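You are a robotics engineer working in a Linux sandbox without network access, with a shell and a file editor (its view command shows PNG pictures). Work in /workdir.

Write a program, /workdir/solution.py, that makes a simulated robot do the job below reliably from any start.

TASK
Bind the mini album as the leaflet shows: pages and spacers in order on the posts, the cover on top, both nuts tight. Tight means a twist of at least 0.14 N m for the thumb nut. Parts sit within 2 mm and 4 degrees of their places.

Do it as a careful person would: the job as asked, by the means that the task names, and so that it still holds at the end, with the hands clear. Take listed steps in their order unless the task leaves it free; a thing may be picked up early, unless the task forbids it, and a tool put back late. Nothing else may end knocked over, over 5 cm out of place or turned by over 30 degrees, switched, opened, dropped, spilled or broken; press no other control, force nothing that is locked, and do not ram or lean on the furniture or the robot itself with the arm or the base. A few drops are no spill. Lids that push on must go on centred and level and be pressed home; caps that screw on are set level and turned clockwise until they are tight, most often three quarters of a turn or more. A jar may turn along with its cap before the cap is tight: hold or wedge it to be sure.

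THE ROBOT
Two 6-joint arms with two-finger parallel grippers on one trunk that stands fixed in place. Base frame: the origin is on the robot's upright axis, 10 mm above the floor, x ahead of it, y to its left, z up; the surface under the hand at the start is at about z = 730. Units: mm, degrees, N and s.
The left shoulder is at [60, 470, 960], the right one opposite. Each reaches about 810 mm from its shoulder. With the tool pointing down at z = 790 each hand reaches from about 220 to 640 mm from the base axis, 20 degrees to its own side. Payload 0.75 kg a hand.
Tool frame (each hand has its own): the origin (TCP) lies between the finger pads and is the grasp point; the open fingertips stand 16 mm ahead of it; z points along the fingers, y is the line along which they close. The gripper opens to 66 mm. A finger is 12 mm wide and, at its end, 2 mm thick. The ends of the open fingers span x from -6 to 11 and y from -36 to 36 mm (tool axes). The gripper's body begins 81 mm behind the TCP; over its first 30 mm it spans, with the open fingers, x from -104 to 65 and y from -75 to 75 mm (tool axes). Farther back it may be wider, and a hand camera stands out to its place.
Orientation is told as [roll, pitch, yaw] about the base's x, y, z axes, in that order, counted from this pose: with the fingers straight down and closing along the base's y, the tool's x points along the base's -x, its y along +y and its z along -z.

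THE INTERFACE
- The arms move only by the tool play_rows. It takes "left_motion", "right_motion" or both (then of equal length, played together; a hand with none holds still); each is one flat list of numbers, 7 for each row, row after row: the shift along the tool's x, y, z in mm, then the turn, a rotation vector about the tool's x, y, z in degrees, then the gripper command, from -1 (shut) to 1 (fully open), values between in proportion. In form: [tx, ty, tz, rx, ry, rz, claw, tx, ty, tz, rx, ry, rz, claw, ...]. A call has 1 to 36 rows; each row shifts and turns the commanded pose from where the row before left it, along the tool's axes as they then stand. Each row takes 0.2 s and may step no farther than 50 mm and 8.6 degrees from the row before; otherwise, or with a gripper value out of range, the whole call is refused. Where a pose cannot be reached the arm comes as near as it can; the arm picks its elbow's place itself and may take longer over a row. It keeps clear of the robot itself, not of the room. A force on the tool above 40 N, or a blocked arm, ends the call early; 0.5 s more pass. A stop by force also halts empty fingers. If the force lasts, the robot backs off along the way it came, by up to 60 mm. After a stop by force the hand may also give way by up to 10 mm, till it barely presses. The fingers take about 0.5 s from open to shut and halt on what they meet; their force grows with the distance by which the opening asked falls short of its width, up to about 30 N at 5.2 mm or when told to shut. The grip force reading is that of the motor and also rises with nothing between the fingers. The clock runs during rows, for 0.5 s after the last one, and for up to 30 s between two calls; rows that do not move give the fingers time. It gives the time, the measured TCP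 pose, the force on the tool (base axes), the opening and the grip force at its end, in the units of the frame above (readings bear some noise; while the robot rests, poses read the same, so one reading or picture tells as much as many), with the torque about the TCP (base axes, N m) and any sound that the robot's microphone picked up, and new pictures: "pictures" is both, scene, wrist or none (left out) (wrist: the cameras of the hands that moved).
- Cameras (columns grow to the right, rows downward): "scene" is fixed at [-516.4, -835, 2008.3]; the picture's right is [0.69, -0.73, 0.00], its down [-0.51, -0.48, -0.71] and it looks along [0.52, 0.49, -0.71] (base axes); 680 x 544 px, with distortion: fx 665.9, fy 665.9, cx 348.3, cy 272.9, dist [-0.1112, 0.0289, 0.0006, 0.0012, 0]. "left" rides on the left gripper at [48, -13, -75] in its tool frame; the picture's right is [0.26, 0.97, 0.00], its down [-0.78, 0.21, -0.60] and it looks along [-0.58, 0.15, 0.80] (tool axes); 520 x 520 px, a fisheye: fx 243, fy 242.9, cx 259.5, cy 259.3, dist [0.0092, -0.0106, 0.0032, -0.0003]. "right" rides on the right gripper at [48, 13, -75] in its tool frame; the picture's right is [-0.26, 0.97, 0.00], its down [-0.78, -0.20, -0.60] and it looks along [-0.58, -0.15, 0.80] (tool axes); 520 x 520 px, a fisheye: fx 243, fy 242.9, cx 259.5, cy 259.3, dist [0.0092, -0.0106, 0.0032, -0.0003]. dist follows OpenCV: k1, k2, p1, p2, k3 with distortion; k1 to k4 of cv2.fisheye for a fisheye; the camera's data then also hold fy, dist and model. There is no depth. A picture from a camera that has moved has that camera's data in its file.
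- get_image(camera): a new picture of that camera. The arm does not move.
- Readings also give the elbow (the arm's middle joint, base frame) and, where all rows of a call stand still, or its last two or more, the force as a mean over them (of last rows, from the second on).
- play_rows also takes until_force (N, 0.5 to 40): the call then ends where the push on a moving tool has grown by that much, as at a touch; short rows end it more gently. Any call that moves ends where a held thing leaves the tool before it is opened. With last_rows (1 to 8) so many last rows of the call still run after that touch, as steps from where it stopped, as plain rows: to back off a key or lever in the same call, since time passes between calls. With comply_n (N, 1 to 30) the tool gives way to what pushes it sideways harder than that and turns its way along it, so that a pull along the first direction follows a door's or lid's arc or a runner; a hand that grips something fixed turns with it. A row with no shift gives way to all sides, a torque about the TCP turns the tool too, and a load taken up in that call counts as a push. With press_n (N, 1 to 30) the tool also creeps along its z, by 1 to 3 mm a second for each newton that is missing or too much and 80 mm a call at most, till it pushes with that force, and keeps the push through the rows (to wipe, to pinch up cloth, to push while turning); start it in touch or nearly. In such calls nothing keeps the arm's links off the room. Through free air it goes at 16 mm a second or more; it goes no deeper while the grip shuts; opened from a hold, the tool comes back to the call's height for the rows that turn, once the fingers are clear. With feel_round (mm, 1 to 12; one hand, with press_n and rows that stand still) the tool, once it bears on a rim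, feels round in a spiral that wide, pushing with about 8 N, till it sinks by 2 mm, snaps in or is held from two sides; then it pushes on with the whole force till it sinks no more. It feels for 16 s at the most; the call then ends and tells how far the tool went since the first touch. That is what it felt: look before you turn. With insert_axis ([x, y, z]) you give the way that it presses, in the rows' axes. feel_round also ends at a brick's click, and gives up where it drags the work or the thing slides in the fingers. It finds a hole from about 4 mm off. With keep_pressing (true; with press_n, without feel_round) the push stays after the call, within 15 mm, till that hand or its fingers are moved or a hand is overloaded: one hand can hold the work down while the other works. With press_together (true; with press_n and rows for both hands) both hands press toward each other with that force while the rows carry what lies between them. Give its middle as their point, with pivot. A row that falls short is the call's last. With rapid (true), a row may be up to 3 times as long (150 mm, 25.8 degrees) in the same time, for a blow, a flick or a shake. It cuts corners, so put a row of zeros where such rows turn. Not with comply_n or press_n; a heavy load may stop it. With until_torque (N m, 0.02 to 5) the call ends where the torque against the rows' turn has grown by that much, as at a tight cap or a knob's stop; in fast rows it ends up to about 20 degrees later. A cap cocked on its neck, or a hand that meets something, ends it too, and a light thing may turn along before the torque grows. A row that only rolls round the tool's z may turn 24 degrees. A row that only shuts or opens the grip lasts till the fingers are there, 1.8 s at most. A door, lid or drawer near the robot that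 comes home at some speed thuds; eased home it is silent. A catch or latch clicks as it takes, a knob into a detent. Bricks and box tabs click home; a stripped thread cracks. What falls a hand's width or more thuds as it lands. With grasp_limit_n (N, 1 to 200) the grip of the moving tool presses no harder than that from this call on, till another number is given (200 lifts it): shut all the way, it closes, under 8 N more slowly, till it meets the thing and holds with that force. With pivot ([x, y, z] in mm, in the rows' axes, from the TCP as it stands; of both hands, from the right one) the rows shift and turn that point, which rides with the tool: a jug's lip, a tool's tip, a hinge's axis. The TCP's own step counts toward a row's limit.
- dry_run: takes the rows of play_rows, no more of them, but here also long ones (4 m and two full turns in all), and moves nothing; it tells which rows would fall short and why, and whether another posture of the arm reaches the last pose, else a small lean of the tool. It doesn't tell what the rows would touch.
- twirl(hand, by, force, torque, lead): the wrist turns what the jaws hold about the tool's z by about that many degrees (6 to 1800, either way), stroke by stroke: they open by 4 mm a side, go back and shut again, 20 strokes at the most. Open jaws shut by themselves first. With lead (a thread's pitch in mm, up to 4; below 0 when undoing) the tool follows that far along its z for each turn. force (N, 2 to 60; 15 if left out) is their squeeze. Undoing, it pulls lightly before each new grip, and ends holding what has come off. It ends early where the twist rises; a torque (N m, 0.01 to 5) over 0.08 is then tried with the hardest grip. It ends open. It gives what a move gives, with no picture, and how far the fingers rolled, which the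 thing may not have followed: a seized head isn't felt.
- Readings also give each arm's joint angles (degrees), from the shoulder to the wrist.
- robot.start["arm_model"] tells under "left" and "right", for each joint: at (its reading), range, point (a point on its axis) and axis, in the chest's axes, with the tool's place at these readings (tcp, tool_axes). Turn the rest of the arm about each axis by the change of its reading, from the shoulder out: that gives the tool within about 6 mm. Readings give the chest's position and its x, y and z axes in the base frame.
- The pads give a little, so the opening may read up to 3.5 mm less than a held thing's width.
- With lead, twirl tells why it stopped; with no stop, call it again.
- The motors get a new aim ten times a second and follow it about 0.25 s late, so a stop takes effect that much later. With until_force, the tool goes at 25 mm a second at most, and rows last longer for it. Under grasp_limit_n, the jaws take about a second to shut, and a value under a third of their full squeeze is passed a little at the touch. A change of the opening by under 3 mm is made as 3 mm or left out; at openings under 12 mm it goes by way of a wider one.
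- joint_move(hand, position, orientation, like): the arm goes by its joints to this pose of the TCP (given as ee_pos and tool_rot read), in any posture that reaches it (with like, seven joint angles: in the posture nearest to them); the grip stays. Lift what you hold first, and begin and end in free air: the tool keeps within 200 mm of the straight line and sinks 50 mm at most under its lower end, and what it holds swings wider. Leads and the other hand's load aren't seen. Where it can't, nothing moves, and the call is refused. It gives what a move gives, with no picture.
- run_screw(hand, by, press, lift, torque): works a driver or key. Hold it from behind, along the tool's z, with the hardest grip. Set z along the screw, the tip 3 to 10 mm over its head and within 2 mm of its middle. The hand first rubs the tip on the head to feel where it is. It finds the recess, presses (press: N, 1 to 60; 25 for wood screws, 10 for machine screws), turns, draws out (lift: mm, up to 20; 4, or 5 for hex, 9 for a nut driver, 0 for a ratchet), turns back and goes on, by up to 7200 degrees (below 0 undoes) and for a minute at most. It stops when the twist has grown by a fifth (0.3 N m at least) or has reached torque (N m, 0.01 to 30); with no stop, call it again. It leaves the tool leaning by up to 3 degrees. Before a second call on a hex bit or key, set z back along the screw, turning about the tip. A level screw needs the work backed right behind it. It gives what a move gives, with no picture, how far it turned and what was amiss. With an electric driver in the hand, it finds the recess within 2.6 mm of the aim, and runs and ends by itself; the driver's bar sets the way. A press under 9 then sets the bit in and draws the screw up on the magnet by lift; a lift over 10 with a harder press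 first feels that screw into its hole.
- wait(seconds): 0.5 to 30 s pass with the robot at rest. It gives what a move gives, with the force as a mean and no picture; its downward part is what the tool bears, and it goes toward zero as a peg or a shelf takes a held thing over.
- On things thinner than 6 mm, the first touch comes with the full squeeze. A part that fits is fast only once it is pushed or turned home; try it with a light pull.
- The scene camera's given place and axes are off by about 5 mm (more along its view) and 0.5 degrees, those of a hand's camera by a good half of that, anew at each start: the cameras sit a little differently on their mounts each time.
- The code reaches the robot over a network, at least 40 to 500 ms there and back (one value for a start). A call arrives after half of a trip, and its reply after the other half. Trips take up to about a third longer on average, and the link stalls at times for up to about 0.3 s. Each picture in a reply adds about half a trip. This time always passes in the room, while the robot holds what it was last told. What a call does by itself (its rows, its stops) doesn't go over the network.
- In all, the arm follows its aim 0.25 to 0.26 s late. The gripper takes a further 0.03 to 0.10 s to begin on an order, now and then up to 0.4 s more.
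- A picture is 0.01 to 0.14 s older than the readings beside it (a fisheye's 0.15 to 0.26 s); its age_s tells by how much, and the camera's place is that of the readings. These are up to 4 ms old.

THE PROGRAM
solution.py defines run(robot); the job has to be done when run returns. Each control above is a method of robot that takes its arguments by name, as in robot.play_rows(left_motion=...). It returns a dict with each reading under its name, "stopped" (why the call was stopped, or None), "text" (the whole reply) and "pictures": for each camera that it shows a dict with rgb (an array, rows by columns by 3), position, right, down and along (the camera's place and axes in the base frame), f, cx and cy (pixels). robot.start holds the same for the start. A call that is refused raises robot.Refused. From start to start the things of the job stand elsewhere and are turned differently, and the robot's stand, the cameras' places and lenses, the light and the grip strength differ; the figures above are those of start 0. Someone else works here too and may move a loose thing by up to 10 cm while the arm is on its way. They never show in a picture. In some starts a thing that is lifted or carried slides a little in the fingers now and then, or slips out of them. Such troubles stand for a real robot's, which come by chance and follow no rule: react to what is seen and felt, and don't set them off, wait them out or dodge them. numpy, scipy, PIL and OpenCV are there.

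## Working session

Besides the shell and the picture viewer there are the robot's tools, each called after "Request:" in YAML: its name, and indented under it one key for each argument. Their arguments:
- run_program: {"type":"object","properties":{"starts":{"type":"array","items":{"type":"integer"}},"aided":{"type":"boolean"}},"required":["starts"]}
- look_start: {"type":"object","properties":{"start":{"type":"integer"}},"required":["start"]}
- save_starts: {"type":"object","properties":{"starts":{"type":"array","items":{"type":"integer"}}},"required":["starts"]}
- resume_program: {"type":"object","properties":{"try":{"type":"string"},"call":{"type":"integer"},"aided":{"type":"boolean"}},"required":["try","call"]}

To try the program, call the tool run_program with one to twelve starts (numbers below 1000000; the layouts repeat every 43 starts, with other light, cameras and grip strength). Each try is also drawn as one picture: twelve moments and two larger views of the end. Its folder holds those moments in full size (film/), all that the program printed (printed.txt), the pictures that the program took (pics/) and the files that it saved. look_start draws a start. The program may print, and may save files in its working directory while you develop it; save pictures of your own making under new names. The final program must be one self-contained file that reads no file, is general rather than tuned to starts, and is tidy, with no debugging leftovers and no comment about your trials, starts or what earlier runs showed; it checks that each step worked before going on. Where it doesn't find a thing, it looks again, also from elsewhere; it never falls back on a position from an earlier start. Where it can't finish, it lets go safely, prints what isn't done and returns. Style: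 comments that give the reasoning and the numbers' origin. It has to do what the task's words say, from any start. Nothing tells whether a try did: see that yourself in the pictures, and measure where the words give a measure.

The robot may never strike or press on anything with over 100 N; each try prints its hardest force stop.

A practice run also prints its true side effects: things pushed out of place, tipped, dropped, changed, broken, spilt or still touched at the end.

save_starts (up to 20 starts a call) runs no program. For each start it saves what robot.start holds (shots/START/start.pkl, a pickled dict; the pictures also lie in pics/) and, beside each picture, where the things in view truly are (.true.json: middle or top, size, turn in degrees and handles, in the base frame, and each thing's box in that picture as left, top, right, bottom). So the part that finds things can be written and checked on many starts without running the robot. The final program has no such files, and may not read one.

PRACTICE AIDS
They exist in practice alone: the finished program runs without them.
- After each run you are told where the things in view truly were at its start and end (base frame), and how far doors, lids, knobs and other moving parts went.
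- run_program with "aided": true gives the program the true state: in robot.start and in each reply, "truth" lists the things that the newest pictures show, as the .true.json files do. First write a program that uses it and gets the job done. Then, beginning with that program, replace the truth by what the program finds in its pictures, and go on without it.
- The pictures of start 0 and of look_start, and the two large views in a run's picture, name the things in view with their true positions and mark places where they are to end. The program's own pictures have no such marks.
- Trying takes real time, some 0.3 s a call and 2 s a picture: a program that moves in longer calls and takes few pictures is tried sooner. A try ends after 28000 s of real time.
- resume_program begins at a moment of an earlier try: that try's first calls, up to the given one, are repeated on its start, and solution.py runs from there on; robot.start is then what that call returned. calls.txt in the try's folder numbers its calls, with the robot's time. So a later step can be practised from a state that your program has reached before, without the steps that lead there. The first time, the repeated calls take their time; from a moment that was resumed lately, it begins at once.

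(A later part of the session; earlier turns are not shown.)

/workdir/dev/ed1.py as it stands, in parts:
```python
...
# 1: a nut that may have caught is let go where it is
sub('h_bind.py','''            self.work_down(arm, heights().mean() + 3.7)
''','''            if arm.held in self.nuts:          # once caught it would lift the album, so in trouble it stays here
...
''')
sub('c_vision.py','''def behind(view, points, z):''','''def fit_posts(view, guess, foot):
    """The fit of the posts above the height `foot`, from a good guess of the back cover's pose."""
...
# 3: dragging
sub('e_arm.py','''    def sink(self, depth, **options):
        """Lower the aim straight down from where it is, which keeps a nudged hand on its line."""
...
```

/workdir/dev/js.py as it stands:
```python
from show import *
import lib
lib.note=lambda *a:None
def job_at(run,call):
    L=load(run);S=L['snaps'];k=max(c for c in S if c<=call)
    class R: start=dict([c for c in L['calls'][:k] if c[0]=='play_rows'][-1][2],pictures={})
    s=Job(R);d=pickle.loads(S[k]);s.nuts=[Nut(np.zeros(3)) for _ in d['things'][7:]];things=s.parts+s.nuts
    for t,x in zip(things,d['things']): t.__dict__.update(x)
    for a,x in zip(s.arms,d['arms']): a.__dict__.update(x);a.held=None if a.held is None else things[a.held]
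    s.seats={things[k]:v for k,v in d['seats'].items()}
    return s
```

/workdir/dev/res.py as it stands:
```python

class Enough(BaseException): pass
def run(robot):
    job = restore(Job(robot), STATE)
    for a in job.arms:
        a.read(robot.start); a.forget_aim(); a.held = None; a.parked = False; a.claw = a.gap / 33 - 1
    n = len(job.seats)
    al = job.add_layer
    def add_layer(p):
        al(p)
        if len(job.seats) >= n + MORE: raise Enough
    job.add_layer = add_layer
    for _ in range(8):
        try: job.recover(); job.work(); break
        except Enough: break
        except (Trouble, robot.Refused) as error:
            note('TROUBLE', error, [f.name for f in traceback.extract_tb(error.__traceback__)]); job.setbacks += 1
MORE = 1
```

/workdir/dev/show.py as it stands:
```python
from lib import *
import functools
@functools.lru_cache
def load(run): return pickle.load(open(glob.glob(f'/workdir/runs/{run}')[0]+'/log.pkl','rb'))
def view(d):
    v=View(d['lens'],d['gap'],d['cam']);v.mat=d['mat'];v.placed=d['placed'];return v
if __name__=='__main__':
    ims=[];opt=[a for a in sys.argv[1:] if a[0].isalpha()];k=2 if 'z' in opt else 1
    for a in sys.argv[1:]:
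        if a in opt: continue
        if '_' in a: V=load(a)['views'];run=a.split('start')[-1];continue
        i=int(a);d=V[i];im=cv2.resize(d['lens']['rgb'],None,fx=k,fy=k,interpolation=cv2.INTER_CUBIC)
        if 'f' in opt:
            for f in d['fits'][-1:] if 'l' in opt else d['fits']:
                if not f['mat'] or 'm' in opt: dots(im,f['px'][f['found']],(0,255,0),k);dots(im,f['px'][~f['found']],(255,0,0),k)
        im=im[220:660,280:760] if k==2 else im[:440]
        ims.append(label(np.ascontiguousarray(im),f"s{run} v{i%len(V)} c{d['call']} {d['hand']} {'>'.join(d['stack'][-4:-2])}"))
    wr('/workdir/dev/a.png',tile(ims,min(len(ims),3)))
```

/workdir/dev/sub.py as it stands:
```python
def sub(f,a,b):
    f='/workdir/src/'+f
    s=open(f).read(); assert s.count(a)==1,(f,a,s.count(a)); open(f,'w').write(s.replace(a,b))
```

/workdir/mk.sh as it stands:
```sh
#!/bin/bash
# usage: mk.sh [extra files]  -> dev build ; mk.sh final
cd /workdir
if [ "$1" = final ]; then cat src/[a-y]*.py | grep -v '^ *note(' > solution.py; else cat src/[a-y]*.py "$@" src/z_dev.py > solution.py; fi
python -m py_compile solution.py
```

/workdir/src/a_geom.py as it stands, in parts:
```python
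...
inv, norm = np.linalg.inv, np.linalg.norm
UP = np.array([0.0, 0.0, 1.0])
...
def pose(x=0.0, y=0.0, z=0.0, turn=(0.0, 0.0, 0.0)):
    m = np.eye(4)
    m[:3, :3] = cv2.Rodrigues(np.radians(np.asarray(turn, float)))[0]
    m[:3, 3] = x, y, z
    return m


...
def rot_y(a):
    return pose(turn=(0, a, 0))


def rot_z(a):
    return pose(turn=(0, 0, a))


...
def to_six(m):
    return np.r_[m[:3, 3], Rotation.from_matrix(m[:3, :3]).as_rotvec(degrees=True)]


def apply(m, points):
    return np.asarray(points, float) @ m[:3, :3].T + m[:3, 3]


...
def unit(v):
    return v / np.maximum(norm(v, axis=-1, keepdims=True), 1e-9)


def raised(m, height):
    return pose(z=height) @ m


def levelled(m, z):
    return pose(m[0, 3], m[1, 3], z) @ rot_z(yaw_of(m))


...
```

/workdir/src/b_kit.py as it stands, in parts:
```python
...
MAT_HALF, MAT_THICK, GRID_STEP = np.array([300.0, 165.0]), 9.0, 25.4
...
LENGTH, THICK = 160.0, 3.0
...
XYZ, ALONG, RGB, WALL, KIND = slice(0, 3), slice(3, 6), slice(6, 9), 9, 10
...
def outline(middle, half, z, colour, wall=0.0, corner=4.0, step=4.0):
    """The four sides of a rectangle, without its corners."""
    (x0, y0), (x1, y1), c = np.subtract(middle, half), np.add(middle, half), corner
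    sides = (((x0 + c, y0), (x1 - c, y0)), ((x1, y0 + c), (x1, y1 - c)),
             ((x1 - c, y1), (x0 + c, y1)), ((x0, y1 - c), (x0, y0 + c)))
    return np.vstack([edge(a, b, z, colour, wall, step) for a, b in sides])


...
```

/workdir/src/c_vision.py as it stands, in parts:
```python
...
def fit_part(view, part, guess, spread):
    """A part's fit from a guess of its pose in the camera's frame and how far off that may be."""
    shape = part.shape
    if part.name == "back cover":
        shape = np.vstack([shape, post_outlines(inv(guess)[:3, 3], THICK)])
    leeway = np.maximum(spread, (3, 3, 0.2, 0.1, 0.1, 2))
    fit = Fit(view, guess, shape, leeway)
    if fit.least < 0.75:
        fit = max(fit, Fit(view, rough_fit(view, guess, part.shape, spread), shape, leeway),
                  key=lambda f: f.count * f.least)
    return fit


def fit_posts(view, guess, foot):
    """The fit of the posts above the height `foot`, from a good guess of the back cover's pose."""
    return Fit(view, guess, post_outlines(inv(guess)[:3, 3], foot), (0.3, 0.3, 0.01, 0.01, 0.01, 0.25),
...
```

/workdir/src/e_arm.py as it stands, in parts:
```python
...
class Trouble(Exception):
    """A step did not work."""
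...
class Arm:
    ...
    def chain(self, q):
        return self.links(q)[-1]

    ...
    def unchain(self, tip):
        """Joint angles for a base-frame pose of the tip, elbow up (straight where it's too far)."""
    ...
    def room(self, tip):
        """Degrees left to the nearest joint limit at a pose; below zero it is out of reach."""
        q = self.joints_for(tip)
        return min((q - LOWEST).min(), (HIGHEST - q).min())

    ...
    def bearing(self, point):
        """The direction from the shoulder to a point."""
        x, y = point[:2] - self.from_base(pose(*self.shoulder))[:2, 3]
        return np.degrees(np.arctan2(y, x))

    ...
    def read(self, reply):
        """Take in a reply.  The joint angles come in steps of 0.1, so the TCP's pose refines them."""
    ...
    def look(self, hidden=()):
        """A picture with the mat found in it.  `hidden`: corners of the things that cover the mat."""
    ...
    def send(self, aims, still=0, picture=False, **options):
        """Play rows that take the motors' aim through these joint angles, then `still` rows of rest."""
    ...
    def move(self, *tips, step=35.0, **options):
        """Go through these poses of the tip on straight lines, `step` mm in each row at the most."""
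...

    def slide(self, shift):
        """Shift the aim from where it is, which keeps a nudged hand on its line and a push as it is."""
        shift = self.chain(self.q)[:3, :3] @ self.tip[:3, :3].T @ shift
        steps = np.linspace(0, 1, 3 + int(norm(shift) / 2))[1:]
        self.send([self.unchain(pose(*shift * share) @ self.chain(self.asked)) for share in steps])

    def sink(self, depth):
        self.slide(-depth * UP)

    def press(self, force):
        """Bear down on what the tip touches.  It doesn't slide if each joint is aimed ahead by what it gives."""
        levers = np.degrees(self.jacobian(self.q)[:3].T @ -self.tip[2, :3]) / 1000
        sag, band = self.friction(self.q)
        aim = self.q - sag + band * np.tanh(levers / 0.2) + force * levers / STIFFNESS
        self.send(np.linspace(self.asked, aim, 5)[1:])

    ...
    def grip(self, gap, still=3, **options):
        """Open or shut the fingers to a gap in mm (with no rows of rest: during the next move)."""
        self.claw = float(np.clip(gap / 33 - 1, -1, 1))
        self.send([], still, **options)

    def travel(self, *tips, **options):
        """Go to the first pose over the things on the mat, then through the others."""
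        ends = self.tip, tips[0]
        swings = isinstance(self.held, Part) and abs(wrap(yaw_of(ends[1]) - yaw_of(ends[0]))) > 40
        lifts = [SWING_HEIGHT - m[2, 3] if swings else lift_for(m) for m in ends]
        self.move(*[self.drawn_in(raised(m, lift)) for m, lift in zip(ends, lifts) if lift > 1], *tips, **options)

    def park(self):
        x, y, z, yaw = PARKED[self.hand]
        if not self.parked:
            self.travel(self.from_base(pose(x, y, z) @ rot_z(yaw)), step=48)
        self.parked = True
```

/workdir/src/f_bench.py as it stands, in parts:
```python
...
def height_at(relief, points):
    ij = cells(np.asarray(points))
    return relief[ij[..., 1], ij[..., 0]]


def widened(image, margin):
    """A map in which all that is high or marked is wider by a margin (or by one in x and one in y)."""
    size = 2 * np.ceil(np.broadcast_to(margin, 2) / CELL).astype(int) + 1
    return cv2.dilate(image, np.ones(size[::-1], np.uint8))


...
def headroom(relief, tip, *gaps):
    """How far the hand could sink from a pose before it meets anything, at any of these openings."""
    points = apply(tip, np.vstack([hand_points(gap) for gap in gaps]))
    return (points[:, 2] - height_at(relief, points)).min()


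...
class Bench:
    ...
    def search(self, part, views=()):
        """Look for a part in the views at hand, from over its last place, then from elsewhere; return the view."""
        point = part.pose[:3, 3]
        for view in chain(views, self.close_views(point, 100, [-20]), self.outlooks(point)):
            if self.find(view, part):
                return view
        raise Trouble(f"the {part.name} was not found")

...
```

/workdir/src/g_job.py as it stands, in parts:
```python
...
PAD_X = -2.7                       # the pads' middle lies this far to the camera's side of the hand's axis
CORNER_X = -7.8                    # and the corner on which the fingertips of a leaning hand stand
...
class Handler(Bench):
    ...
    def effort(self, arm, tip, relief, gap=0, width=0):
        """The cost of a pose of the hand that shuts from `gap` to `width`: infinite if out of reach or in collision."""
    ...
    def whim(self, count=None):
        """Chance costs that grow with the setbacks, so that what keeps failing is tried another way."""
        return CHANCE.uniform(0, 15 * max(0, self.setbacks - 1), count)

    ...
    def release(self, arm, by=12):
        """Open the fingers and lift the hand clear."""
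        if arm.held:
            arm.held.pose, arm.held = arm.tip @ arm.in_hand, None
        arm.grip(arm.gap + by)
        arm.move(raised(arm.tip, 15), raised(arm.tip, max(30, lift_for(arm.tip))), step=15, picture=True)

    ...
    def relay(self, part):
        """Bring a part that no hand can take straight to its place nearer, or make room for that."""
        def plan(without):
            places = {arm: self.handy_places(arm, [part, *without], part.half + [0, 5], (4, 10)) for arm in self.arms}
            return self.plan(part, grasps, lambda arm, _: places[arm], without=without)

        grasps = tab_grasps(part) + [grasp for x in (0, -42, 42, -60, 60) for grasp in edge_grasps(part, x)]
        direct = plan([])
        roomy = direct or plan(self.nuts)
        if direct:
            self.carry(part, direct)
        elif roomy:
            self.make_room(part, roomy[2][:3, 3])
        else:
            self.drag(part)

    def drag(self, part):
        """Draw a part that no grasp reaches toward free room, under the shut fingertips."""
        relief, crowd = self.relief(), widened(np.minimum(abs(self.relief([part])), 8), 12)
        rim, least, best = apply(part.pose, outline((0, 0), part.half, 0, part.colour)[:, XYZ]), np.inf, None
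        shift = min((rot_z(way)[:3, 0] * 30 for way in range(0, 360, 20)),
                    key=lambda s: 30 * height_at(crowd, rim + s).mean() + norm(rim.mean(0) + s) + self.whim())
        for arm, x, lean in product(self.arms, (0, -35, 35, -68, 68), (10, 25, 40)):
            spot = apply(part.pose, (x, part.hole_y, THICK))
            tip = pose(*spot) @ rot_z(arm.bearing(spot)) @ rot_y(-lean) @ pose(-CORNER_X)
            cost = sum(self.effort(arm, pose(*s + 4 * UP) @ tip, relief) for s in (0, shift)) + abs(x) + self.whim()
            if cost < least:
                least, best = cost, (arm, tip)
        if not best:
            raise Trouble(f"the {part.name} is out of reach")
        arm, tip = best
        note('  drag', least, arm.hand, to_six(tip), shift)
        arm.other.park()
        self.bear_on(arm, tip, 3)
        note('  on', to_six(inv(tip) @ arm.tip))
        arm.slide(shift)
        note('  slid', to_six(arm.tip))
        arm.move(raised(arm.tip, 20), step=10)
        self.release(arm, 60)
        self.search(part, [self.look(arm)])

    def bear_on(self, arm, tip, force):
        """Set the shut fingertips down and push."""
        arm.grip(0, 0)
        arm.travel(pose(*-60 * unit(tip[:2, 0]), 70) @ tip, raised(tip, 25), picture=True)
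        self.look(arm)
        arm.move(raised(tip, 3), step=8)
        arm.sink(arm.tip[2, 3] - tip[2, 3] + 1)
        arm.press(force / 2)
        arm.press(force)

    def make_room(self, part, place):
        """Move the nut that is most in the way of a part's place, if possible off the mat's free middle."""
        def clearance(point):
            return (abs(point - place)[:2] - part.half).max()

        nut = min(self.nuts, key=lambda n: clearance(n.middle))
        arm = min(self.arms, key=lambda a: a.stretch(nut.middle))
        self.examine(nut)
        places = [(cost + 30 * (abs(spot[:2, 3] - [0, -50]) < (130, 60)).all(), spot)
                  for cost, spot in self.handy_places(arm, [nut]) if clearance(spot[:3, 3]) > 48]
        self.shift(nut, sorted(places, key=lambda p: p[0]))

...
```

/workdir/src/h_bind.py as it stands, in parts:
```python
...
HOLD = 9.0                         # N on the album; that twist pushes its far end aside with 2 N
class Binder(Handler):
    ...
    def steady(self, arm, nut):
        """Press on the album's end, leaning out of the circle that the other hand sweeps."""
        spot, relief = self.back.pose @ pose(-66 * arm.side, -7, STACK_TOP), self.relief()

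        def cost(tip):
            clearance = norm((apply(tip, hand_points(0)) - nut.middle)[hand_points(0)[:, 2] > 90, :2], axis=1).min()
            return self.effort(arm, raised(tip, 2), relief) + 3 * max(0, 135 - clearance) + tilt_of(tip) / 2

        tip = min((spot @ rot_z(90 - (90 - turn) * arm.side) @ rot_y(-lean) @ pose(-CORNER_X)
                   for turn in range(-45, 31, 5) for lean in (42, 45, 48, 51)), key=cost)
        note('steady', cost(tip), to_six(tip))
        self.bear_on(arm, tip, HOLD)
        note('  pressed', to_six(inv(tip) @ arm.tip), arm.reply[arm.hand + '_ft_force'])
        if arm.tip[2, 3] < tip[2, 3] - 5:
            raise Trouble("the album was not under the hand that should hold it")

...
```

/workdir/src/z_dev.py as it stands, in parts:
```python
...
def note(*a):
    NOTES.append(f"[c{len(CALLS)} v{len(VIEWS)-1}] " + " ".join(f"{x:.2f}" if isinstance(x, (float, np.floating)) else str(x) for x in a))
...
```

Request:
resume_program:
  try: "044_start3"
  call: 115

```text
start 3: the program ran to its end; ended at 291 s after 19 calls; force stops 0; side effects: none; picture: runs/045_start3/film.png
truly, at the start (base frame, mm): album back cover middle [454.0, 17.0, 773.0], turned -98.0 degrees; album page middle [471.0, -193.0, 761.0], turned -98.0 degrees; spacer strip middle [363.0, 236.0, 759.0], turned -98.0 degrees; album page middle [439.0, 226.0, 761.0], turned -98.0 degrees; spacer strip middle [306.0, -170.0, 759.0], turned -98.0 degrees; album page middle [528.0, 213.0, 759.0], turned -98.0 degrees; album front cover middle [386.0, -181.0, 759.0], turned -98.0 degrees; thumb nut middle [261.0, -69.0, 756.0], turned -134.0 degrees; thumb nut middle [527.0, -195.0, 756.0], turned -22.0 degrees; album project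 board middle [394.0, 25.0, 749.0], turned -98.0 degrees; tree layer middle [456.0, -579.0, 799.0], turned -98.0 degrees; battery light bar middle [410.0, -573.0, 757.0], turned -98.0 degrees
truly, at the end (base frame, mm): album back cover middle [281.0, 15.0, 765.0], turned -98.0 degrees; album page middle [277.0, 16.0, 756.0], turned -98.0 degrees; spacer strip middle [317.0, 15.0, 751.0], turned -98.0 degrees; album page middle [277.0, 15.0, 762.0], turned -98.0 degrees; album page middle [528.0, 213.0, 759.0], turned -98.0 degrees; album front cover middle [386.0, -181.0, 759.0], turned -98.0 degrees; thumb nut middle [357.0, -67.0, 756.0], turned -152.0 degrees; thumb nut middle [527.0, -195.0, 756.0], turned -22.0 degrees; album project board middle [394.0, 25.0, 749.0], turned -98.0 degrees; tree layer middle [456.0, -579.0, 799.0], turned -98.0 degrees; battery light bar middle [410.0, -573.0, 757.0], turned -98.0 degrees; scalloped mount middle [503.0, -586.0, 800.0], turned -98.0 degrees; grass layer middle [554.0, -593.0, 800.0], turned -98.0 degrees; sky layer middle [598.0, -599.0, 799.0], turned -98.0 degrees; light box case middle [451.0, -786.0, 802.0], turned -98.0 degrees
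```

```bash
cd /workdir && cut -c1-170 runs/045_start3/notes.txt | head -30; tail -5 runs/045_start3/printed.txt
```

```text
[c3 v0]   locate second spacer 0.09 0.03 10.00 [19.67 -0.44 -0.   -0.   -0.    0.09]
[c3 v0]   locate second spacer 0.07 0.02 8.00 [20.11  0.   -2.78 -2.9   1.1   0.35]
[c3 v0]   locate second spacer 0.07 0.02 8.00 [21.15 -0.01 -2.76 -3.18  0.88  0.3 ]
[c3 v0]   find second spacer 0.50 0.47 30.72 [-74.27 174.79 -10.69 -35.92   0.12   0.32]
[c4 v1]   locate second spacer 0.07 0.02 8.00 [19.35 -0.08 -0.   -0.   -0.    0.03]
[c4 v1]   locate second spacer 0.10 0.03 10.93 [20.04  0.19 -8.64 -5.25  1.14  0.16]
[c4 v1]   locate second spacer 0.10 0.09 10.96 [ 13.47  -0.91   1.17 -18.4   -4.2   -0.88]
[c4 v1]   find second spacer 0.97 0.96 72.51 [ -22.11 -166.51   41.81 -113.55   -1.63   -1.06]
[c5 v2]   album 1.00 0.99 [ 0.29 -0.23  0.25 -0.   -0.01 -0.18]
[c5 v2] # add_layer
[c5 v2]   plan second spacer inf None
[c5 v2]   plan second spacer inf None
[c5 v2] TROUBLE the second spacer is out of reach ['run', 'work', 'add_layer', 'g', 'add_layer', 'bring_layer', 'relay', 'drag']
[c6 v3]   locate second spacer 0.33 0.03 35.56 [-0.    5.36 -0.02 -0.    0.    1.75]
[c6 v3]   locate second spacer 0.30 0.20 30.96 [-57.19  27.43   5.23  41.38   5.79  -8.75]
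[c6 v3]   locate second spacer 0.78 0.77 81.45 [  5.89  -1.23 -25.11  24.14   1.93  -6.18]
[c7 v4]   album 1.00 0.99 [-0.04  0.19  0.25  0.   -0.    0.08]
[c7 v4] # add_layer
[c7 v4]   plan second spacer inf None
[c7 v4]   plan second spacer inf None
[c7 v4] TROUBLE the second spacer is out of reach ['run', 'work', 'add_layer', 'g', 'add_layer', 'bring_layer', 'relay', 'drag']
[c8 v5]   locate second spacer 0.50 0.49 45.79 [18.74 45.77 -0.4   0.01 -0.12 15.98]
[c8 v5]   locate second spacer 0.98 0.96 101.71 [-0.77  1.45 -4.62  3.68  0.79 -3.4 ]
[c9 v6]   album 1.00 0.99 [ 0.24 -0.15  0.24 -0.   -0.02  0.21]
[c9 v6] # add_layer
[c9 v6]   plan second spacer inf None
[c9 v6]   plan second spacer inf None
[c9 v6] TROUBLE the second spacer is out of reach ['run', 'work', 'add_layer', 'g', 'add_layer', 'bring_layer', 'relay', 'drag']
[c10 v7]   locate second spacer 1.00 0.96 103.15 [ 1.17  6.47 -0.93  0.01  0.17  2.18]
[c11 v8]   album 1.00 0.99 [-0.1  -0.11  0.21  0.01 -0.01 -0.12]
```

```bash
cd /workdir/dev && cat > ed2.py <<'E'
from sub import sub
sub('c_vision.py','''                  key=lambda f: f.count * f.least)
    return fit
''','''                  key=lambda f: f.count * f.least)
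    _, aside, above = inv(fit.seen)[:3, 3]
    if above < max(40, abs(aside) / 4):                          # edge-on, any one line would pass for it
        fit.share = 0.0
    return fit
''')
E
python ed2.py; cat > p2.py <<'E'
from js import *
s=job_at('045_start3',11)
p=s.parts[4];print(to_six(p.pose),to_six(s.back.pose))
relief=s.relief()
for arm in s.arms:
  for x in (0,-68,68):
    for lean in (0,10,25):
      spot=apply(p.pose,(x,0,3))
      for yaw in (arm.bearing(spot),90-90*arm.side):
        tip=pose(*spot)@rot_z(yaw)@rot_y(-lean)@pose(7.8)
        print(arm.hand,x,lean,round(yaw),round(headroom(relief,raised(tip,4),0,3),1),round(arm.room(tip),1),round(s.effort(arm,raised(tip,4),relief),1))
E
python p2.py | head -20
```

```text
[ -14.4  -194.03   45.37  -85.38   -6.61   -7.52] [  25.67 -111.52    0.      0.      0.     -0.06]
left 0 0 27 -15.5 36.0 inf
left 0 0 0 -15.5 36.2 inf
left 0 10 27 -15.5 25.7 inf
left 0 10 0 -15.5 27.4 inf
left 0 25 27 -15.6 2.5 inf
left 0 25 0 -15.6 10.9 inf
left -68 0 32 -26.2 32.0 inf
left -68 0 0 -26.2 31.8 inf
left -68 10 32 -26.2 17.8 inf
left -68 10 0 -26.2 20.3 inf
left -68 25 32 -26.3 -5.3 inf
left -68 25 0 -26.3 8.1 inf
left 68 0 23 -5.4 27.3 inf
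left 68 0 0 -13.4 27.4 inf
left 68 10 23 -6.4 33.5 inf
left 68 10 0 -11.1 33.1 inf
left 68 25 23 -15.6 10.8 inf
left 68 25 0 -9.1 16.3 inf
right 0 0 172 -15.5 11.4 inf
```

```bash
cd /workdir/dev && python show.py 045_start3 1 5 7 f l
```

```text
(no output)
```

View /workdir/dev/a.png

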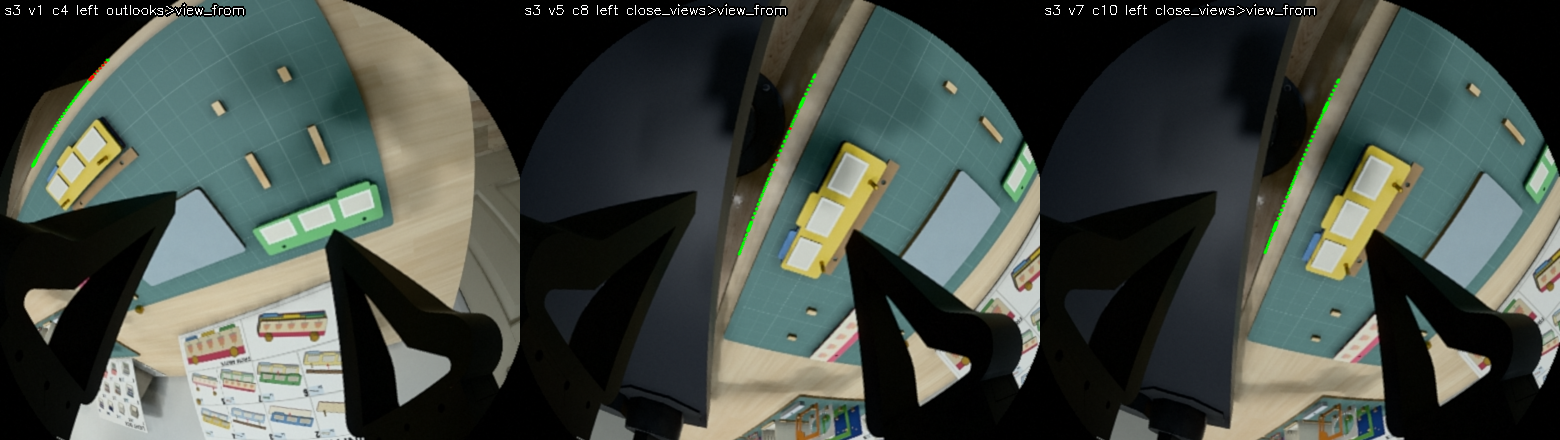

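```bash
cd /workdir && ./mk.sh dev/state.py dev/res.py
```

```text
(no output)
```

Request:
resume_program:
  try: "044_start3"
  call: 115

```text
start 3: the program ran to its end; ended at 617 s after 171 calls; force stops 0; side effects: none; picture: runs/046_start3/film.png
truly, at the start (base frame, mm): album back cover middle [454.0, 17.0, 773.0], turned -98.0 degrees; album page middle [471.0, -193.0, 761.0], turned -98.0 degrees; spacer strip middle [363.0, 236.0, 759.0], turned -98.0 degrees; album page middle [439.0, 226.0, 761.0], turned -98.0 degrees; spacer strip middle [306.0, -170.0, 759.0], turned -98.0 degrees; album page middle [528.0, 213.0, 759.0], turned -98.0 degrees; album front cover middle [386.0, -181.0, 759.0], turned -98.0 degrees; thumb nut middle [261.0, -69.0, 756.0], turned -134.0 degrees; thumb nut middle [527.0, -195.0, 756.0], turned -22.0 degrees; album project board middle [394.0, 25.0, 749.0], turned -98.0 degrees; tree layer middle [456.0, -579.0, 799.0], turned -98.0 degrees; battery light bar middle [410.0, -573.0, 757.0], turned -98.0 degrees
truly, at the end (base frame, mm): album back cover middle [280.0, 17.0, 765.0], turned -98.0 degrees; album page middle [276.0, 18.0, 756.0], turned -98.0 degrees; spacer strip middle [298.0, 15.0, 763.0], turned 82.0 degrees; album page middle [277.0, 17.0, 762.0], turned -97.0 degrees; album page middle [529.0, 214.0, 759.0], turned -98.0 degrees; album front cover middle [387.0, -181.0, 759.0], turned -98.0 degrees; thumb nut middle [528.0, -194.0, 756.0], turned -22.0 degrees; album project board middle [395.0, 25.0, 749.0], turned -98.0 degrees; tree layer middle [456.0, -579.0, 799.0], turned -98.0 degrees; battery light bar middle [410.0, -573.0, 757.0], turned -98.0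 degrees; scalloped mount middle [503.0, -586.0, 800.0], turned -98.0 degrees; grass layer middle [554.0, -593.0, 800.0], turned -98.0 degrees; sky layer middle [598.0, -599.0, 799.0], turned -98.0 degrees
```

```bash
cd /workdir && grep -v locate runs/046_start3/notes.txt | cut -c1-170 | head -40
```

```text
[c3 v0]   find second spacer 0.49 0.49 20.55 [121.45 172.34  -6.07 -21.88  -1.69  -2.52]
[c4 v1]   find second spacer 1.00 0.95 31.57 [ 25.83 -75.49  -4.62  -4.65  -0.74  -0.32]
[c5 v2]   find second spacer 0.28 0.10 25.38 [-242.18  -10.59    6.56  -25.09   25.15  -87.54]
[c6 v3]   find second spacer 0.93 0.92 74.87 [ 20.86 -75.32  -0.15  -0.47  -0.23  -0.36]
[c7 v4]   album 1.00 0.99 [ 0.32 -0.27  0.22 -0.   -0.01 -0.12]
[c7 v4] # add_layer
[c7 v4]   plan second spacer inf None
[c7 v4]   plan second spacer inf None
[c7 v4]   plan second spacer inf None
[c7 v4]   drag 0.65 left [ 27.03 -70.74   4.35   3.19  -9.66  36.49] [-22.98  19.28   0.  ]
[c12 v5]   on [ 0.16 -0.59  0.22 -0.12 -0.02  0.24]
[c13 v5]   slid [ 19.28 -62.72   4.72   2.43 -10.07  36.04]
[c16 v6]   plan second spacer inf None
[c16 v6]   plan second spacer inf None
[c16 v6]   plan second spacer inf None
[c16 v6]   drag 0.10 right [ 12.01 -71.84   6.3   34.55  -6.33 155.84] [-22.98  19.28   0.  ]
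[c22 v7]   on [ 1.72 -3.51 -0.1  -0.9  -0.35  0.37]
[c23 v7]   slid [ -5.1  -53.58   3.73  33.31  -7.54 156.64]
[c26 v8]   plan second spacer inf None
[c26 v8]   plan second spacer inf None
[c26 v8]   plan second spacer inf None
[c26 v8]   drag 0.11 right [ 11.87 -71.99   6.3   34.55  -6.32 155.86] [-22.98  19.28   0.  ]
[c31 v9]   on [ 1.25 -0.88  0.63 -0.26 -0.3   0.04]
[c32 v9]   slid [ -5.54 -56.2    4.41  33.54  -6.56 156.22]
[c35 v10]   plan second spacer inf None
[c35 v10]   plan second spacer inf None
[c35 v10]   plan second spacer inf None
[c35 v10]   drag 0.18 right [ 11.06 -71.81   6.3   34.56  -6.31 155.88] [-15.    25.98   0.  ]
[c40 v11]   on [ 0.68 -1.09  0.3  -0.24 -0.37  0.51]
[c41 v11]   slid [  0.05 -53.71   3.95  33.78  -6.38 156.86]
[c44 v12]   plan second spacer inf None
[c44 v12]   plan second spacer inf None
[c44 v12]   plan second spacer inf None
[c44 v12]   drag 0.18 right [ 10.72 -71.88   6.3   34.56  -6.31 155.89] [-15.    25.98   0.  ]
[c49 v13]   on [ 1.24 -0.8   0.24 -0.23 -0.39 -0.01]
[c50 v13]   slid [ -1.35 -53.43   4.12  33.89  -6.23 156.31]
[c53 v14] TROUBLE the second spacer is out of reach ['run', 'work', 'add_layer', 'g', 'add_layer', 'bring_layer']
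[c56 v16]   album 0.99 0.98 [ 0.1   0.15  0.22  0.01 -0.04  0.03]
[c56 v16] # add_layer
[c56 v16]   plan second spacer inf None
```

```bash
cd /workdir && grep -E "locate" runs/046_start3/notes.txt | sed -n 12,40p | cut -c1-120; grep -E "LAYER|TROUB|plan second spacer [0-9]" runs/046_start3/notes.txt | cut -c1-200; cd dev; python show.py 046_start3 5 6 8 z
```

```text
[c6 v3]   locate second spacer 0.15 0.14 16.73 [23.07  2.28 -8.38  6.11 -3.06 -0.94]
[c16 v6]   locate second spacer 0.96 0.81 88.00 [-2.24  0.96 -0.02 -0.01 -0.02  0.05]
[c26 v8]   locate second spacer 0.98 0.91 99.96 [-0.14 -0.14  0.03 -0.    0.01  0.08]
[c35 v10]   locate second spacer 1.00 0.97 103.95 [-0.81  0.18 -0.07 -0.01 -0.01 -0.01]
[c44 v12]   locate second spacer 0.97 0.85 101.79 [-0.34 -0.07  0.04 -0.01  0.02  0.03]
[c53 v14]   locate second spacer 0.99 0.93 103.83 [-0.59  0.25 -0.05 -0.   -0.01 -0.02]
[c55 v15]   locate second spacer 1.00 0.98 115.73 [ 0.05 -0.01  0.02 -0.   -0.   -0.07]
[c66 v18]   locate second spacer 0.98 0.90 101.82 [-1.01  0.34 -0.05 -0.   -0.    0.01]
[c75 v20]   locate second spacer 0.98 0.97 100.89 [-0.11 -0.03 -0.04 -0.01 -0.01  0.02]
[c84 v22]   locate second spacer 0.97 0.90 101.76 [-0.65  0.15 -0.   -0.    0.    0.02]
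[c93 v24]   locate second spacer 0.99 0.97 103.84 [ 0.   -0.12 -0.07 -0.   -0.01 -0.  ]
[c102 v26]   locate second spacer 0.97 0.82 100.78 [-0.54  0.23  0.06 -0.    0.02  0.  ]
[c104 v27]   locate second spacer 1.00 0.98 115.70 [ 0.06  0.01  0.03 -0.   -0.01 -0.07]
[c115 v30]   locate second spacer 0.95 0.82 98.97 [-0.01 -0.25 -0.1  -0.01 -0.02  0.02]
[c125 v32]   locate second spacer 0.98 0.96 80.00 [-1.95  1.47 -0.05 -0.   -0.01 -0.  ]
[c134 v34]   locate second spacer 1.00 0.96 84.00 [-0.69  0.22 -0.06 -0.   -0.01  0.08]
[c143 v36]   locate second spacer 0.99 0.96 82.00 [-1.58  2.23 -0.06 -0.   -0.01  0.05]
[c153 v38]   locate second spacer 0.00 0.01 0.00 [ 0.  0.  0.  0.  0. -0.]
[c153 v38]   locate second spacer 0.00 0.01 0.00 [ 0.  0.  0.  0.  0. -0.]
[c153 v38]   locate second spacer 0.00 0.01 0.00 [ 0.  0.  0.  0.  0. -0.]
[c155 v39]   locate second spacer 1.00 0.98 115.79 [-0.03  0.11  0.09 -0.01 -0.02  0.18]
[c157 v41]   locate second spacer 0.99 0.97 114.97 [0.06 0.   0.08 0.   0.05 0.03]
[c158 v42]   locate second spacer 0.94 0.83 108.96 [0.03 0.01 0.04 0.   0.04 0.01]
[c53 v14] TROUBLE the second spacer is out of reach ['run', 'work', 'add_layer', 'g', 'add_layer', 'bring_layer']
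[c102 v26] TROUBLE the second spacer is out of reach ['run', 'work', 'add_layer', 'g', 'add_layer', 'bring_layer']
[c153 v38] TROUBLE the second spacer is out of reach ['run', 'work', 'add_layer', 'g', 'add_layer', 'bring_layer']
[c156 v40]   plan second spacer 14.94 ('left', array([ -30.03,  -21.33,   -2.5 ,   -0.  ,   -0.  , -178.09]), array([ 25.55, -93.31,  38.7 ,   0.  ,   0.  , 179.73]))
[c171 v47] LAYER second spacer [-0.11 -1.22  0.33  0.22 -0.09  0.42]
```

View /workdir/dev/a.png

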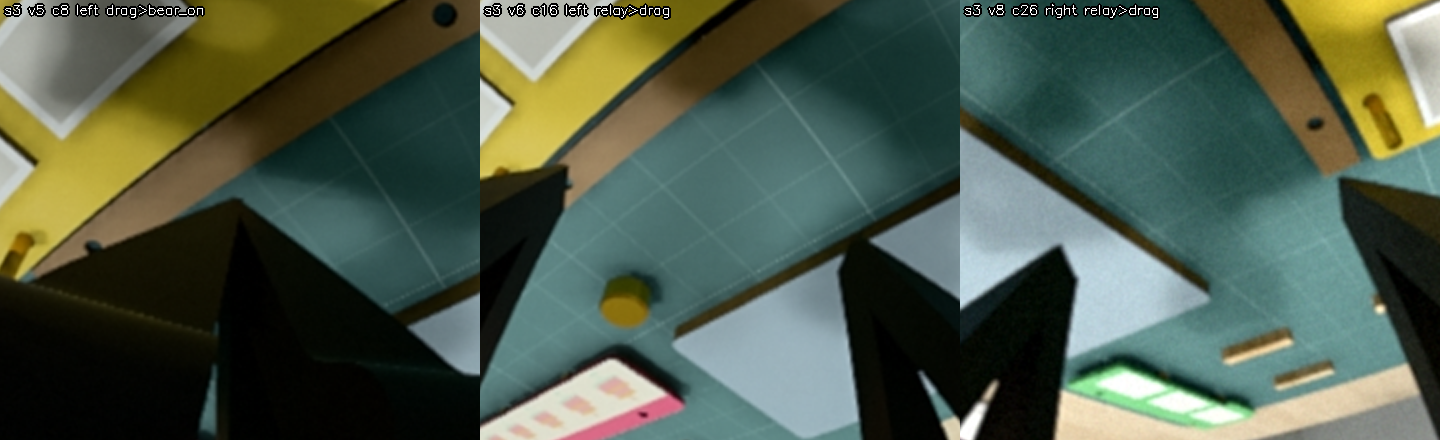

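```bash
cd /workdir && grep -E "drag |  on |slid|c15[3-5].*find" runs/046_start3/notes.txt | tail -17 | cut -c1-150; cat dev/ft.py; cd dev; python ft.py 046_start3 147 151;  python ft.py 046_start3 29 33
```

```text
[c99 v25]   slid [ -3.46 -53.44   3.87  34.08  -6.49 156.63]
[c105 v28]   drag 7.69 right [  7.93 -71.05   6.3   34.57  -6.3  155.93] [-22.98  19.28   0.  ]
[c111 v29]   on [ 2.45 -1.27 -0.63 -0.33 -0.76  0.23]
[c112 v29]   slid [ -9.78 -55.24   3.79  33.58  -6.75 156.24]
[c115 v30]   drag 2.83 left [ 20.65 -69.15   4.35   3.24  -9.65  37.06] [-22.98  19.28   0.  ]
[c121 v31]   on [-0.25 -0.55  0.34 -0.06 -0.02  0.05]
[c122 v31]   slid [  2.44 -53.73   1.43   2.67  -9.33  37.24]
[c125 v32]   drag 9.07 left [ 18.69 -67.64   4.35   3.26  -9.64  37.32] [-15.    25.98   0.  ]
[c130 v33]   on [-0.19 -1.65  0.5  -0.15  0.07  0.1 ]
[c131 v33]   slid [  9.71 -54.57   1.79   2.29  -9.05  37.14]
[c134 v34]   drag 2.68 left [ 18.   -67.41   4.35   3.27  -9.64  37.38] [-15.    25.98   0.  ]
[c139 v35]   on [-0.62 -1.71  0.3   0.09  0.22 -0.4 ]
[c140 v35]   slid [  8.01 -52.26   1.57   2.71  -8.86  36.62]
[c143 v36]   drag 10.38 right [  3.73 -67.33   6.3   34.53  -6.35 155.74] [-15.    25.98   0.  ]
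[c149 v37]   on [ 1.24 -0.99 -2.72 -0.2  -0.56 -0.  ]
[c150 v37]   slid [-10.28 -51.97   4.29  34.23  -6.26 156.46]
[c153 v38]   find second spacer 0.99 0.96 109.70 [-27.29 -21.34   0.34  -1.4   -0.23   1.73]
from show import *
C=load(sys.argv[1])['calls']
for i in range(int(sys.argv[2])-1,int(sys.argv[3])):
    n,k,r=C[i]
    if n!="play_rows": continue
    h='left' if 'left_motion' in k else 'right';o='right' if h=='left' else 'left'
    m=np.reshape(k.get(h+'_motion',[0]*7),(-1,7))
    print(i+1,h[0],f"roll{m[:,5].sum():5.0f} claw{m[-1,6]:5.1f}",r[h+'_ee_pos'],r[h+'_joint angles'][6],r[h+'_ft_force'],r[h+'_ft_torque'],r[h+'_finger_gap'],'| other',r[o+'_ft_force'],'STOP' if r['stopped'] else '')
147 r roll    0 claw -1.0 [330.3, 21.6, 762.7] 2.2 [-3.6, -4.7, 3.5] [-0.27, 0.11, 0.0] 0.0 | other [-0.5, -0.3, -6.3] 
148 r roll   -0 claw -1.0 [331.2, 21.1, 761.3] 2.3 [1.1, 3.1, 7.7] [0.23, 0.0, -0.01] 0.0 | other [-1.4, 0.3, -6.3] 
149 r roll   -0 claw -1.0 [331.2, 21.1, 761.3] 2.4 [1.3, 6.5, 11.7] [-0.23, 0.18, -0.09] 0.0 | other [-0.4, -0.1, -6.2] 
150 r roll    0 claw -1.0 [346.7, 31.7, 761.2] -0.8 [-15.2, -15.1, 16.0] [0.08, -0.03, -0.02] 0.0 | other [-0.9, -0.5, -6.1] 
151 r roll   -1 claw -1.0 [349.8, 31.6, 782.2] -1.3 [2.5, 3.9, -5.3] [0.07, 0.01, -0.03] 0.0 | other [-1.3, -0.8, -5.4] 
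29 r roll    0 claw -1.0 [323.9, 12.0, 764.4] 2.8 [-0.5, -2.4, 5.5] [-0.29, 0.19, 0.01] 0.0 | other [0.7, -0.5, -4.8] 
30 r roll   -0 claw -1.0 [324.0, 12.1, 764.3] 2.7 [-0.9, -1.3, 6.2] [0.37, -0.11, -0.01] 0.0 | other [0.8, -1.3, -5.4] 
31 r roll   -0 claw -1.0 [324.1, 11.9, 764.4] 2.8 [-0.4, 2.7, 6.7] [-0.1, 0.1, -0.07] 0.0 | other [0.5, -0.4, -5.5] 
32 r roll    0 claw -1.0 [341.4, 27.1, 761.3] 0.8 [-11.0, -17.1, 14.3] [0.06, 0.02, -0.01] 0.0 | other [-0.1, -0.8, -5.1] 
33 r roll    0 claw -1.0 [344.7, 26.8, 783.2] 0.6 [1.1, 2.6, -5.5] [0.2, -0.17, 0.06] 0.0 | other [0.4, -0.1, -4.1] 
```

```bash
cd /workdir/dev && cat > ed3.py <<'E'
from sub import sub
s=open('../src/g_job.py').read()
a=s.index('    def drag(self, part):');b=s.index('    def make_room(')
s=s[:a]+'''    def shove(self, part):
        """Push a part that lies too close to something for a grasp out lengthwise, with the shut fingertips."""
        relief, least, best = self.relief([part]), np.inf, None
        crowd, rim = widened(np.minimum(abs(relief), 8), 12), outline((0, 0), part.half, 0, part.colour)[:, XYZ]
        for arm, way, turn, lean in product(self.arms, (1, -1), range(0, 360, 30), (0, 15, 30)):
            first, last = (levelled(part.pose @ pose(way * x), -MAT_THICK) @ rot_z(turn) @ rot_y(-lean)
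                           @ pose(-CORNER_X if lean else -PAD_X) for x in (-95, -35))
            first, last = (raised(tip, -headroom(relief, tip, 0, 3)) for tip in (first, last))
            end = apply(part.pose, (-way * LENGTH / 2, 0, 0))
            if max(first[2, 3], last[2, 3]) + CORNER_X * first[2, 0] < end[2] + 1:
                cost = (self.effort(arm, first, relief) + self.effort(arm, last, relief) + lean / 2 + self.whim()
                        + 10 * height_at(crowd, apply(part.pose @ pose(way * 45), rim)).mean())
                if cost < least:
                    least, best = cost, (arm, first, last)
        if not best:
            raise Trouble(f"the {part.name} is out of reach")
        arm, first, last = best
        note('  shove', least, arm.hand, to_six(first), to_six(last))
        arm.other.park()
        arm.grip(0, 0)
        arm.travel(raised(first, 25), picture=True)
        self.look(arm)
        arm.move(raised(first, -1.5), raised(last, -1.5), step=4, free=False)
        note('  slid', to_six(arm.tip))
        arm.move(raised(arm.tip, 30), step=10)
        self.release(arm, 60)
        self.search(part, [self.look(arm)])

'''+s[b:]
s=s.replace('self.drag(part)','self.shove(part)')
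open('../src/g_job.py','w').write(s)
sub('h_bind.py','''        self.bear_on(arm, tip, HOLD)
''','''        arm.grip(0, 0)
        arm.travel(pose(*-60 * unit(tip[:2, 0]), 70) @ tip, raised(tip, 25), picture=True)
        self.look(arm)
        arm.move(raised(tip, 3), step=8)
        arm.sink(arm.tip[2, 3] - tip[2, 3] + 1)
        arm.press(HOLD / 2)
        arm.press(HOLD)
''')
sub('e_arm.py','''    def slide(self, shift):
        """Shift the aim from where it is, which keeps a nudged hand on its line and a push as it is."""
        shift = self.chain(self.q)[:3, :3] @ self.tip[:3, :3].T @ shift
        steps = np.linspace(0, 1, 3 + int(norm(shift) / 2))[1:]
        self.send([self.unchain(pose(*shift * share) @ self.chain(self.asked)) for share in steps])

    def sink(self, depth):
        self.slide(-depth * UP)
''','''    def sink(self, depth):
        """Lower the aim straight down from where it is, which keeps a nudged hand on its line."""
        down = self.chain(self.q)[:3, :3] @ self.tip[2, :3] * -depth
        steps = np.linspace(0, 1, 3 + int(abs(depth) / 2))[1:]
        self.send([self.unchain(pose(*down * share) @ self.chain(self.asked)) for share in steps])
''')
E
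python ed3.py; cd ..; ./mk.sh dev/state.py dev/res.py
```

```text
(no output)
```

Request:
resume_program:
  try: "044_start3"
  call: 115

```text
start 3: the program ran to its end; ended at 345 s after 46 calls; force stops 0; side effects: none; picture: runs/047_start3/film.png
truly, at the start (base frame, mm): album back cover middle [454.0, 17.0, 773.0], turned -98.0 degrees; album page middle [471.0, -193.0, 761.0], turned -98.0 degrees; spacer strip middle [363.0, 236.0, 759.0], turned -98.0 degrees; album page middle [439.0, 226.0, 761.0], turned -98.0 degrees; spacer strip middle [306.0, -170.0, 759.0], turned -98.0 degrees; album page middle [528.0, 213.0, 759.0], turned -98.0 degrees; album front cover middle [386.0, -181.0, 759.0], turned -98.0 degrees; thumb nut middle [261.0, -69.0, 756.0], turned -134.0 degrees; thumb nut middle [527.0, -195.0, 756.0], turned -22.0 degrees; album project board middle [394.0, 25.0, 749.0], turned -98.0 degrees; tree layer middle [456.0, -579.0, 799.0], turned -98.0 degrees; battery light bar middle [410.0, -573.0, 757.0], turned -98.0 degrees
truly, at the end (base frame, mm): album back cover middle [278.0, 14.0, 765.0], turned -98.0 degrees; album page middle [275.0, 14.0, 756.0], turned -98.0 degrees; spacer strip middle [296.0, 10.0, 763.0], turned -98.0 degrees; album page middle [275.0, 14.0, 762.0], turned -98.0 degrees; album page middle [528.0, 213.0, 759.0], turned -98.0 degrees; album front cover middle [386.0, -181.0, 759.0], turned -98.0 degrees; thumb nut middle [528.0, -195.0, 756.0], turned -22.0 degrees; album project board middle [395.0, 25.0, 749.0], turned -98.0 degrees; tree layer middle [456.0, -579.0, 799.0], turned -98.0 degrees; battery light bar middle [410.0, -573.0, 757.0], turned -98.0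 degrees; scalloped mount middle [503.0, -586.0, 800.0], turned -98.0 degrees; grass layer middle [554.0, -593.0, 800.0], turned -98.0 degrees; sky layer middle [598.0, -599.0, 799.0], turned -98.0 degrees
```

```bash
cd /workdir && grep -v locate runs/047_start3/notes.txt | cut -c1-170 | head -30
```

```text
[c3 v0]   find second spacer 0.49 0.49 20.55 [121.45 172.34  -6.07 -21.88  -1.69  -2.52]
[c4 v1]   find second spacer 0.95 0.91 31.01 [ 20.97 -75.25   0.82   0.01   0.15  -0.29]
[c5 v2]   find second spacer 0.26 0.21 25.05 [-238.28  -13.11   -2.2    -2.63    9.21  -87.19]
[c6 v3]   find second spacer 0.91 0.88 73.28 [ 20.92 -75.26  -0.2   -0.67  -0.16  -0.34]
[c7 v4]   album 1.00 0.99 [ 0.41 -0.33  0.24  0.   -0.01 -0.04]
[c7 v4] # add_layer
[c7 v4]   plan second spacer inf None
[c7 v4]   plan second spacer inf None
[c7 v4]   plan second spacer inf None
[c7 v4]   shove 37.03 right [115.94 -73.11   0.     0.     0.    89.66] [ 55.94 -72.76   0.     0.     0.    89.66]
[c10 v5]   slid [ 56.96 -67.89   0.5    0.25  -0.55  89.51]
[c13 v6]   find second spacer 0.97 0.87 110.77 [-25.2  -72.53   0.63  -2.58  -0.49  -1.77]
[c13 v6]   plan second spacer inf None
[c13 v6]   plan second spacer 48.23 ('left', array([-64.48, -71.32,  -2.5 ,   0.  ,   0.  ,  -1.76]), array([-72., -60.,   0.,   0.,   0.,   0.]))
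[c23 v8]   at [ 1.11  2.1   0.36  0.53  0.09 -0.03]
[c24 v9]   held 0.78 0.75 [ 0.39 -2.94  0.71  2.71 -0.09  0.19]
[c26 v10]   held 0.80 0.74 [-0.15 -0.08  0.52 -1.33  0.25 -0.01]
[c29 v11]   plan second spacer 4.40 ('left', array([-69.27, -59.1 ,  -2.5 ,   0.  ,   0.  ,  -0.38]), array([ 25.72, -93.53,  38.7 ,   0.  ,   0.  ,  -0.08]))
[c32 v13]   at [0.48 0.59 0.23 0.11 0.03 0.14]
[c33 v14]   held 0.91 0.88 [ 0.46 -1.78  0.09 -1.91 -0.14 -0.19]
[c34 v14] # thread
[c35 v15]   held 0.92 0.90 [-0.01 -0.02 -0.11  0.03  0.12 -0.03]
[c35 v15]   album 0.99 0.94 [-0.6   0.03  0.02  0.   -0.01 -0.22]
[c36 v16]   held 0.85 0.83 [-0.08  0.01 -0.   -1.14 -0.06 -0.02]
[c37 v16]   hover [0.43 0.31 2.41 0.   0.15 0.11]
[c38 v16]    down 4 -0.89 -0.36
[c39 v17]   held 0.85 0.84 [0.09 0.02 0.11 0.3  0.01 0.05]
[c39 v17]  peck [-3.8  -3.99] [ 0.25  0.68 -3.89  0.62  0.1   0.31]
[c40 v17]    down 4 5.95 5.95
[c41 v17]    down 4 -1.05 5.67
```

```bash
cd /workdir && ./mk.sh && cd dev && timeout 500 python sim.py 12 13 2>&1 | tail -8 | cut -c1-200
```

```text
12 ok bac:l0 blu:r16 fir:r0 yel:l0 sec:l0 gre:l0 fro:r0 thu:l20 ->0 thu:l0 thu:r45 ->0 thu:r0 c257 p94 4s
13 ok bac:r16 blu:r0 fir:r0 yel:l0 sec:l0 gre:l0 fro:r0 thu:r35 ->0 thu:l0 thu:r0 c242 p87 3s
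```

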